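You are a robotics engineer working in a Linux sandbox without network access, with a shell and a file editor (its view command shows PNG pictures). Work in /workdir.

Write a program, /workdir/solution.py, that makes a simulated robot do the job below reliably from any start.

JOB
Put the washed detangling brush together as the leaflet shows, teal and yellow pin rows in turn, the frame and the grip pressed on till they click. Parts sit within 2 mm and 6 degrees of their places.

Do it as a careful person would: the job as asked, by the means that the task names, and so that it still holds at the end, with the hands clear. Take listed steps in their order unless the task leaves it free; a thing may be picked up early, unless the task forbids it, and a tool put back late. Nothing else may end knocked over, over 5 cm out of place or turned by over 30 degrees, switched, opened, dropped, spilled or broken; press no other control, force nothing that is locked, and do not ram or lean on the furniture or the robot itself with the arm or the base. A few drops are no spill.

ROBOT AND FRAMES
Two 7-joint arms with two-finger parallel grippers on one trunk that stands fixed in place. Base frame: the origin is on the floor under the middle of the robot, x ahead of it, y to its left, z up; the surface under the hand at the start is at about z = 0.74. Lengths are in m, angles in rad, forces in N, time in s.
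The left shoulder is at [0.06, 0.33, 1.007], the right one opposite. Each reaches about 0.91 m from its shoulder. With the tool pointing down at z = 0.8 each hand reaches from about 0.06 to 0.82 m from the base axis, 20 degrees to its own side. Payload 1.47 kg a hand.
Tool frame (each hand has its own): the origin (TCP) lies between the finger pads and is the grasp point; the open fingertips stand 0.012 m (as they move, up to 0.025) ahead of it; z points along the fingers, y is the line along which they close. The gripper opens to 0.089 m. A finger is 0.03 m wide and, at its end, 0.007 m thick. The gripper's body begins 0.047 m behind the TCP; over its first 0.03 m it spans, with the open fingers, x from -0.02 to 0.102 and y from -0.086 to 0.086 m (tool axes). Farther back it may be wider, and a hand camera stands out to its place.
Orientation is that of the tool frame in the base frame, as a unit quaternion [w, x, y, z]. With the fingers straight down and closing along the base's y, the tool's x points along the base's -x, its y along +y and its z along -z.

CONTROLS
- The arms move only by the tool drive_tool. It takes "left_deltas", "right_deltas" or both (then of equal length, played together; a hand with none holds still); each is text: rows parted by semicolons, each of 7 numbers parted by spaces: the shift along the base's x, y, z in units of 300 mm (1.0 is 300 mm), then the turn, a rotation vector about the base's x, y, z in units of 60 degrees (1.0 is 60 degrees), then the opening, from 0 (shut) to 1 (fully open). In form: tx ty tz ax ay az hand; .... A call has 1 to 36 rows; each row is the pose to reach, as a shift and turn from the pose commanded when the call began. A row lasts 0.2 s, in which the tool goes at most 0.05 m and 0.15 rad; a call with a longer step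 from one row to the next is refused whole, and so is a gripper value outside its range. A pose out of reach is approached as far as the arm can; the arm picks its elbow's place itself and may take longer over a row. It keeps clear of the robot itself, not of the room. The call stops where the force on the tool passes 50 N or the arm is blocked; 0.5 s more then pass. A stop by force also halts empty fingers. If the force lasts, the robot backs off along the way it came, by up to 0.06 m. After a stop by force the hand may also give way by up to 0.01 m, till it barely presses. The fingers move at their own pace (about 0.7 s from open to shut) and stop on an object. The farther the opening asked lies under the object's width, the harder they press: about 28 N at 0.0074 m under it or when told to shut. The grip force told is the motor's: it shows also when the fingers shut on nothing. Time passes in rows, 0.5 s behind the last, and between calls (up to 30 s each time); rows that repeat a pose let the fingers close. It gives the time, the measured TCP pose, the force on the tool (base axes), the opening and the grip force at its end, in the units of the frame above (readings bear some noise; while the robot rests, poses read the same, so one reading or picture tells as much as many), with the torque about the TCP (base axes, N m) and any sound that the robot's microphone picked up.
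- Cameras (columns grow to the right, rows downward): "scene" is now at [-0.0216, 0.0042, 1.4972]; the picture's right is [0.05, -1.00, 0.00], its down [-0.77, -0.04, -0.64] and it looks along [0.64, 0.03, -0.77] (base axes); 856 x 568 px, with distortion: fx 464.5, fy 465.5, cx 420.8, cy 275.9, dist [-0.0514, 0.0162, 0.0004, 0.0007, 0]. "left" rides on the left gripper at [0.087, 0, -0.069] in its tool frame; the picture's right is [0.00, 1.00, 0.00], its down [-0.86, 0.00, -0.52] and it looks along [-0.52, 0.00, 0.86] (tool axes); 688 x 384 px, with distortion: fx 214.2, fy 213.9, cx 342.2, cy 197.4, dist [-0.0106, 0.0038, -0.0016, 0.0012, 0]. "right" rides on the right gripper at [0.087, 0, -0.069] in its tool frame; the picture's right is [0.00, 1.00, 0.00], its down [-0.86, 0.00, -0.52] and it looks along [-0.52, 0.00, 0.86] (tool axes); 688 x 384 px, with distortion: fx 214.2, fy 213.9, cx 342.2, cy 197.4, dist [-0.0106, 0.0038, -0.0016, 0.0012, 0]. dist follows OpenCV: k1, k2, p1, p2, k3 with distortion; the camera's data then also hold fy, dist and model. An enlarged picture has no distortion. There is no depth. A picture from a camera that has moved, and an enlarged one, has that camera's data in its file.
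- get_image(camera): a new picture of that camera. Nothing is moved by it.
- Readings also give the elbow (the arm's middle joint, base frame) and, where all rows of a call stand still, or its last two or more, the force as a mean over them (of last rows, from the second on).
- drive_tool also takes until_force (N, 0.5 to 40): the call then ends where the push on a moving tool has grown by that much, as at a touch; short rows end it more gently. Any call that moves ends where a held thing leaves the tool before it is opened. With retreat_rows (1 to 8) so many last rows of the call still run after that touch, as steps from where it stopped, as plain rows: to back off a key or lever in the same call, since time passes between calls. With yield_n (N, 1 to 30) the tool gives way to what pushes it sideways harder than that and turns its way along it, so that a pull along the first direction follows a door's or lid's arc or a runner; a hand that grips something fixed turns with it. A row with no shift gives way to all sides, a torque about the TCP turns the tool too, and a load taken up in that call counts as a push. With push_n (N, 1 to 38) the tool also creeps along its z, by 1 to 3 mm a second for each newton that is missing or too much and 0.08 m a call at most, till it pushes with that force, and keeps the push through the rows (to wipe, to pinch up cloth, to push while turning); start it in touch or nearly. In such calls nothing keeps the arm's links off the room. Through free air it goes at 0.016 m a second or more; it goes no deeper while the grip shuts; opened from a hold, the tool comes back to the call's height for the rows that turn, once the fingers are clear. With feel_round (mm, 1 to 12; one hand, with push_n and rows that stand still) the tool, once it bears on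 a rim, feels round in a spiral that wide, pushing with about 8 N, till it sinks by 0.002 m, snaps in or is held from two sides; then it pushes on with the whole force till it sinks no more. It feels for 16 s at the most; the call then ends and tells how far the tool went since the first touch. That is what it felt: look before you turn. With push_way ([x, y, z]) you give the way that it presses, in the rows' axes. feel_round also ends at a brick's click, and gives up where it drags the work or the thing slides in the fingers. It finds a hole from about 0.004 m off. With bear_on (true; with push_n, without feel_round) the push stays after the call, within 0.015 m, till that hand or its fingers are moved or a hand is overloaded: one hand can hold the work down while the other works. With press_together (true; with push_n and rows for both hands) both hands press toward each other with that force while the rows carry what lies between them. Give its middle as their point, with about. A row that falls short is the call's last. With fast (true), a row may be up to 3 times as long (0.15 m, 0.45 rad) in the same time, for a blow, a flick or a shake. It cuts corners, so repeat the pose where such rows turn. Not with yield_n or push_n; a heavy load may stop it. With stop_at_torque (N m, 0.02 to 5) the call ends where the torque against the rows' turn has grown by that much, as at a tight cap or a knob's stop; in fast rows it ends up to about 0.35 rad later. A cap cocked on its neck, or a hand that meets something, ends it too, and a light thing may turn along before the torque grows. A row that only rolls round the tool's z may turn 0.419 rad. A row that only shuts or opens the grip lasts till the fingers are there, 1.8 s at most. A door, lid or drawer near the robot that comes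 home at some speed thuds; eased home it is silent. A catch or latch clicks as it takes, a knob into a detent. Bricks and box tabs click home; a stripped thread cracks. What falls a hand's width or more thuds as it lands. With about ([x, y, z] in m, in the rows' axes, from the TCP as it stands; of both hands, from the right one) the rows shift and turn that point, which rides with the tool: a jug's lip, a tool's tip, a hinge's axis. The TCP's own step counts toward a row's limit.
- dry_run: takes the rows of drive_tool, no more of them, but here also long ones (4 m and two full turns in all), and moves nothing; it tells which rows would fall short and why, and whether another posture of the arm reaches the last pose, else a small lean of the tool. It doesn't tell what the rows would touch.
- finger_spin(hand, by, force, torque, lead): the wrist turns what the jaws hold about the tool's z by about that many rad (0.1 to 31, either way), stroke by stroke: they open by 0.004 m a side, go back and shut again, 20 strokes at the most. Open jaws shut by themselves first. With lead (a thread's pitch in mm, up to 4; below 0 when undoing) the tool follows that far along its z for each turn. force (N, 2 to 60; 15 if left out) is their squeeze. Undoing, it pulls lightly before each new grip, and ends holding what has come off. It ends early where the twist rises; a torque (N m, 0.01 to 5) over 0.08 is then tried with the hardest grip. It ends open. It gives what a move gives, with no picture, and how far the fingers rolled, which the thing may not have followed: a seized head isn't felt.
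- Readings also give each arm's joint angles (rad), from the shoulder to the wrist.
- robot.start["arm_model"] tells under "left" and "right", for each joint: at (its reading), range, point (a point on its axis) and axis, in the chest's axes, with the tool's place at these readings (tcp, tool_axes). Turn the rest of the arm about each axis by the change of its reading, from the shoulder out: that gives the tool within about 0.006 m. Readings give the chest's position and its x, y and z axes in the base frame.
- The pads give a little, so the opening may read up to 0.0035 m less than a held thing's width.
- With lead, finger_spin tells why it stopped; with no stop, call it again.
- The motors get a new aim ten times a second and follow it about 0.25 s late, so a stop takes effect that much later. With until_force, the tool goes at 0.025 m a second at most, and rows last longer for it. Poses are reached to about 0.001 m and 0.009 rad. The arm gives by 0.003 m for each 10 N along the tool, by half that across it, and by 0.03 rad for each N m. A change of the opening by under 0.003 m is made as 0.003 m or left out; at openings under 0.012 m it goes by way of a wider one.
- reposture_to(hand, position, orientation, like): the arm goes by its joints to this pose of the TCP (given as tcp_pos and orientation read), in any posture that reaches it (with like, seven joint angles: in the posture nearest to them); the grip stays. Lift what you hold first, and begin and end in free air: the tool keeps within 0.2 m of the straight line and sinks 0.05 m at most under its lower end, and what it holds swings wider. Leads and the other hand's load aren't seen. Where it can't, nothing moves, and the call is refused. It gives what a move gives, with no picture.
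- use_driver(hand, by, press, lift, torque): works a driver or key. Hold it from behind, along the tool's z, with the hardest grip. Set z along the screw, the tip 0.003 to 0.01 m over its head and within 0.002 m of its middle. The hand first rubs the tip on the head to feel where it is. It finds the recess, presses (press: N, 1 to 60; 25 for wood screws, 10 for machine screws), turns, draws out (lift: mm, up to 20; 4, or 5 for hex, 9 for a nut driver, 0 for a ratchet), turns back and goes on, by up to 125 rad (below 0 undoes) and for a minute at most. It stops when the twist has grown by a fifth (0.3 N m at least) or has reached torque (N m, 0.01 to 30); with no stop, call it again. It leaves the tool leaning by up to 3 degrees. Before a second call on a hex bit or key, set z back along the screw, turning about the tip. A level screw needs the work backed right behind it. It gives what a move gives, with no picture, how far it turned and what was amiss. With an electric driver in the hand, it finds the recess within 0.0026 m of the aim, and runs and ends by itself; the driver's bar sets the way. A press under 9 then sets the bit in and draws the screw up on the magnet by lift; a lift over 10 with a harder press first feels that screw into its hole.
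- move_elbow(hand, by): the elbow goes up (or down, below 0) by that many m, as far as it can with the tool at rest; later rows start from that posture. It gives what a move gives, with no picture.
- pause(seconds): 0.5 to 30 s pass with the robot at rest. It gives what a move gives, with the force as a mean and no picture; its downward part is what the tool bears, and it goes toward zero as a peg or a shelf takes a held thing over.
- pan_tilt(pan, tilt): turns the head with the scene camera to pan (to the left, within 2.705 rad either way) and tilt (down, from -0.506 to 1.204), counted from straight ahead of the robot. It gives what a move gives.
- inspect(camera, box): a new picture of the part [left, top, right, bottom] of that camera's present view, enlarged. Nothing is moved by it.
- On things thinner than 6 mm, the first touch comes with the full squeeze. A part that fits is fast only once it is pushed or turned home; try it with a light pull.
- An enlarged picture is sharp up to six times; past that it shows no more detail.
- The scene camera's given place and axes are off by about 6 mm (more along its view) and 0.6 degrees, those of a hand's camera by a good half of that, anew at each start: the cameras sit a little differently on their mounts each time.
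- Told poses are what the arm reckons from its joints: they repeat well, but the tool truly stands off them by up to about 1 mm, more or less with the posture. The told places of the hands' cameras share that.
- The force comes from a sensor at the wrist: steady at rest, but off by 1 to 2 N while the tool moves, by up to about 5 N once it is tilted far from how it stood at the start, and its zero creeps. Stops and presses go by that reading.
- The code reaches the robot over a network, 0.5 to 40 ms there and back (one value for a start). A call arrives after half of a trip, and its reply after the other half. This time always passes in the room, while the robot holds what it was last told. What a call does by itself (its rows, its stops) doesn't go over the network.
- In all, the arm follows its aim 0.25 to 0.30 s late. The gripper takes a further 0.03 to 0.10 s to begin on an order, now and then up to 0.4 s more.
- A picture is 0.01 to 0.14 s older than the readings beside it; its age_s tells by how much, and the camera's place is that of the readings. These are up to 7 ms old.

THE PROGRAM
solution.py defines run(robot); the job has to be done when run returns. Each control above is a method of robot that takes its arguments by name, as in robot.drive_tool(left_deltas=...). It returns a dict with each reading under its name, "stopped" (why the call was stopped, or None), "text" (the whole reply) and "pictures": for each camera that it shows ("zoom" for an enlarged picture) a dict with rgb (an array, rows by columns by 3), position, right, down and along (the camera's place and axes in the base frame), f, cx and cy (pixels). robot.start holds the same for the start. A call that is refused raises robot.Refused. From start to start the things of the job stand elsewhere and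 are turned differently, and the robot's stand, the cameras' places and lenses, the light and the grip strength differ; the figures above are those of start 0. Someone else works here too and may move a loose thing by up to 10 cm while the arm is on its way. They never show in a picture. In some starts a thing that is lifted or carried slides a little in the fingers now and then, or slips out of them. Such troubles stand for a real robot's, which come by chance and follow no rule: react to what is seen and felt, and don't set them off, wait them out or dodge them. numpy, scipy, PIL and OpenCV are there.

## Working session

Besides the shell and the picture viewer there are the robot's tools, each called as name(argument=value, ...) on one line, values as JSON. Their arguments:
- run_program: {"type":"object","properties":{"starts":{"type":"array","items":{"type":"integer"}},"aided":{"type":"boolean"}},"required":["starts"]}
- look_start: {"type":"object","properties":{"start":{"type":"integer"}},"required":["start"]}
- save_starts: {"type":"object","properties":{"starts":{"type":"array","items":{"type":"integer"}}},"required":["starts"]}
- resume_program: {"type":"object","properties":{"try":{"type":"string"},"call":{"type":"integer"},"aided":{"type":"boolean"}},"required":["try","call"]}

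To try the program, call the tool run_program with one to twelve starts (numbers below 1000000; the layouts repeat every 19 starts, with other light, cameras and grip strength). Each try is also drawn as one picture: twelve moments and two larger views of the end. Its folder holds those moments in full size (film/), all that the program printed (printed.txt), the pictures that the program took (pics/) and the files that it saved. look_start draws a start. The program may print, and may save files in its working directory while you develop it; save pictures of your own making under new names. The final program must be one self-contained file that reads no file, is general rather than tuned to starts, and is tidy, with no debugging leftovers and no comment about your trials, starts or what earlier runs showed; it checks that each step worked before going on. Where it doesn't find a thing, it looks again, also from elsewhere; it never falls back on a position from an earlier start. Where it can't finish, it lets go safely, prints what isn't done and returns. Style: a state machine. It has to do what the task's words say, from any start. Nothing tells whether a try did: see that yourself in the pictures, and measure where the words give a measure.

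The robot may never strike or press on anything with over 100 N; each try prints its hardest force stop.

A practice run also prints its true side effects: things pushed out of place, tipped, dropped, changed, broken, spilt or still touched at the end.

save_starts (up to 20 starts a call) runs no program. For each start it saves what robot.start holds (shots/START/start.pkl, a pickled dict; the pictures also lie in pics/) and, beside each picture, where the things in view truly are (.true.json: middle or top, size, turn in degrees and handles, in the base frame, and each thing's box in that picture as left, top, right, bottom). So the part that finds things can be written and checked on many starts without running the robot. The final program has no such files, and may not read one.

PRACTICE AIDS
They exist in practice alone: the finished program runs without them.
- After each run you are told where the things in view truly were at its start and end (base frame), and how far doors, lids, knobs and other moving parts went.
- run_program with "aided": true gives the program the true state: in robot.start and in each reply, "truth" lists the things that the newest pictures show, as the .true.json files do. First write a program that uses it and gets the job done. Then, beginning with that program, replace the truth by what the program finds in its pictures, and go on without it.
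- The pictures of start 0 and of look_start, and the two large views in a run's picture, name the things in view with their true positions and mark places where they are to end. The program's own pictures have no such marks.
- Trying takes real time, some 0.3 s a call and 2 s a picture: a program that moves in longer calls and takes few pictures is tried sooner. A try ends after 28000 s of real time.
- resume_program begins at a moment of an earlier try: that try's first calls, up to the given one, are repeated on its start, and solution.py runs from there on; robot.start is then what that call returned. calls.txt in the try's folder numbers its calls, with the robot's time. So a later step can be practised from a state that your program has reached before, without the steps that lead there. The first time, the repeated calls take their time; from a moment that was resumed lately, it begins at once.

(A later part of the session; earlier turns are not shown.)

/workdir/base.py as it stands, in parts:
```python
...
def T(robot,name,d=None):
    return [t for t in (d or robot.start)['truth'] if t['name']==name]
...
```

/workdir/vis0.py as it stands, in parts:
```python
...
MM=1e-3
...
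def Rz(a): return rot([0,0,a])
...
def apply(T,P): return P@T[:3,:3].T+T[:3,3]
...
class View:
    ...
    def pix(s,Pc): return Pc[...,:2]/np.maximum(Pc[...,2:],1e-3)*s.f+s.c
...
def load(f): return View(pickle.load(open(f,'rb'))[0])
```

View /workdir/pics/a.png

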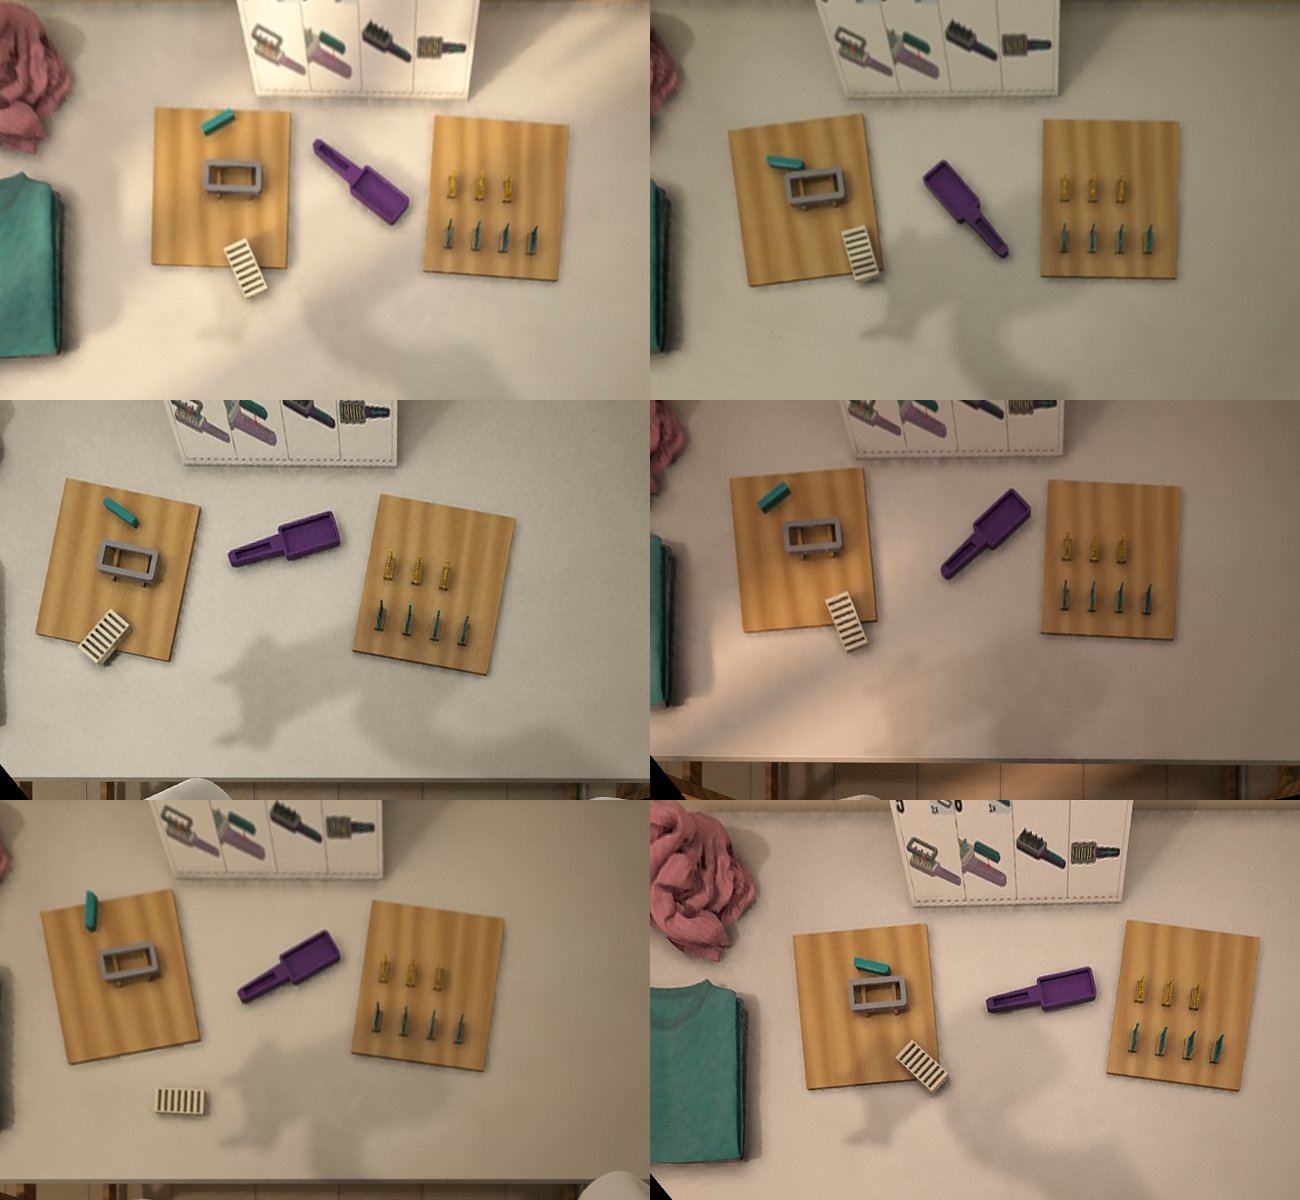

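```bash
cd /workdir; cat > col.py <<'E'
from vis0 import *
np.set_printoptions(precision=2,suppress=True,linewidth=200)
def LC(rgb):
    L=np.log(cv2.GaussianBlur(rgb.astype(np.float32),(0,0),1.0)+4); return np.stack([L[...,1],L[...,0]-L[...,1],L[...,2]-L[...,1]],-1)
rows=[]
for s in [7,8,10,12,15,17]:
    D=f'runs/004_start{s}/'; tr=pickle.load(open(D+'survey.pkl','rb'))[1]; T={t['name']:t for t in tr}
    im=[]
    for n in ['survey','pad','frame','back','long','short']:
        v=load(D+n+'.pkl'); c=LC(v.rgb)
        def at(name,off,r=2):
            t=T[name]; P=np.array(t['centre'])+Rz(np.radians(t['yaw']))@np.array(off)*MM
            u=v.pix(apply(np.linalg.inv(v.told),P)).round().astype(int); return np.median(c[u[1]-r:u[1]+r+1,u[0]-r:u[0]+r+1].reshape(-1,3),0)
        if n=='survey': print(s,'scene med',np.median(c.reshape(-1,3),0),end=' ')
        if n=='back': print('table',at('brush back',[0,55,0]),'purple',at('brush back',[-50,0,0]))
        if n=='frame': print('   frame',at('grey frame',[50,0,4],1),at('grey frame',[0,24,4],1),'wood',at('grey frame',[0,0,-10]),end=' ')
        if n=='short':
            f=c.reshape(-1,3); k=np.argsort(f[:,2])[:300]; print('yellow',np.median(f[k],0),end=' ');k=np.argsort(f[:,1])[:300]; print('teal',np.median(f[k],0),'med',np.median(f,0))
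        if n in('survey','short','long') and s in (8,12,17):
            if n=='survey': c=c[200:392,400:744]; c=cv2.resize(c,(688,382))
            im.append(np.clip(np.stack([-c[...,2]*100,-c[...,1]*100+50,c[...,2]*100+100],-1),0,255).astype(np.uint8)[...,::-1] if n!='long' else v.rgb[...,::-1])
    if im: rows.append(np.hstack(im))
cv2.imwrite('pics/a.png',cv2.resize(np.vstack(rows),None,fx=0.65,fy=0.65,interpolation=cv2.INTER_AREA))
E
python3 col.py
```

```text
7 scene med [ 4.99  0.09 -0.15]    frame [ 4.46  0.11 -0.1 ] [ 4.47  0.11 -0.08] wood [ 4.28  0.36 -0.54] table [ 4.99  0.13 -0.17] purple [3.8  0.51 0.48]
yellow [ 4.56  0.36 -2.1 ] teal [ 4.27 -0.98 -0.11] med [ 4.85  0.29 -0.49]
8 scene med [ 4.79  0.07 -0.19]    frame [ 4.66  0.08 -0.06] [ 4.12  0.23 -0.29] wood [ 4.66  0.32 -0.47] table [ 5.02  0.08 -0.12] purple [3.95 0.5  0.57]
yellow [ 4.44  0.32 -2.23] teal [ 4.15 -1.09 -0.11] med [ 4.67  0.28 -0.5 ]
10 scene med [ 4.96  0.07 -0.13]    frame [ 4.73  0.03 -0.03] [ 4.73  0.04 -0.03] wood [ 4.59  0.27 -0.45] table [ 5.    0.05 -0.1 ] purple [3.79 0.5  0.64]
yellow [ 4.45  0.35 -2.14] teal [ 4.18 -0.8  -0.07] med [ 4.69  0.3  -0.48]
12 scene med [ 4.67  0.16 -0.16]    frame [ 4.62  0.17 -0.1 ] [ 4.61  0.17 -0.08] wood [ 4.55  0.43 -0.53] table [ 4.98  0.16 -0.13] purple [3.71 0.61 0.59]
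yellow [ 4.2   0.35 -2.22] teal [ 3.81 -1.23 -0.07] med [ 4.5   0.28 -0.46]
15 scene med [ 4.75  0.13 -0.21]    frame [ 4.5   0.07 -0.08] [ 4.69  0.05 -0.09] wood [ 4.52  0.31 -0.52] table [ 4.85  0.08 -0.14] purple [3.77 0.51 0.59]
yellow [ 4.38  0.33 -2.21] teal [ 4.15 -0.87 -0.07] med [ 4.63  0.3  -0.48]
17 scene med [ 4.95  0.14 -0.14]    frame [ 4.72  0.06 -0.04] [ 4.76  0.1  -0.09] wood [ 4.67  0.29 -0.46] table [ 5.01  0.08 -0.1 ] purple [3.93 0.49 0.6 ]
yellow [ 4.51  0.35 -1.98] teal [ 4.24 -1.05 -0.07] med [ 4.84  0.27 -0.42]
```

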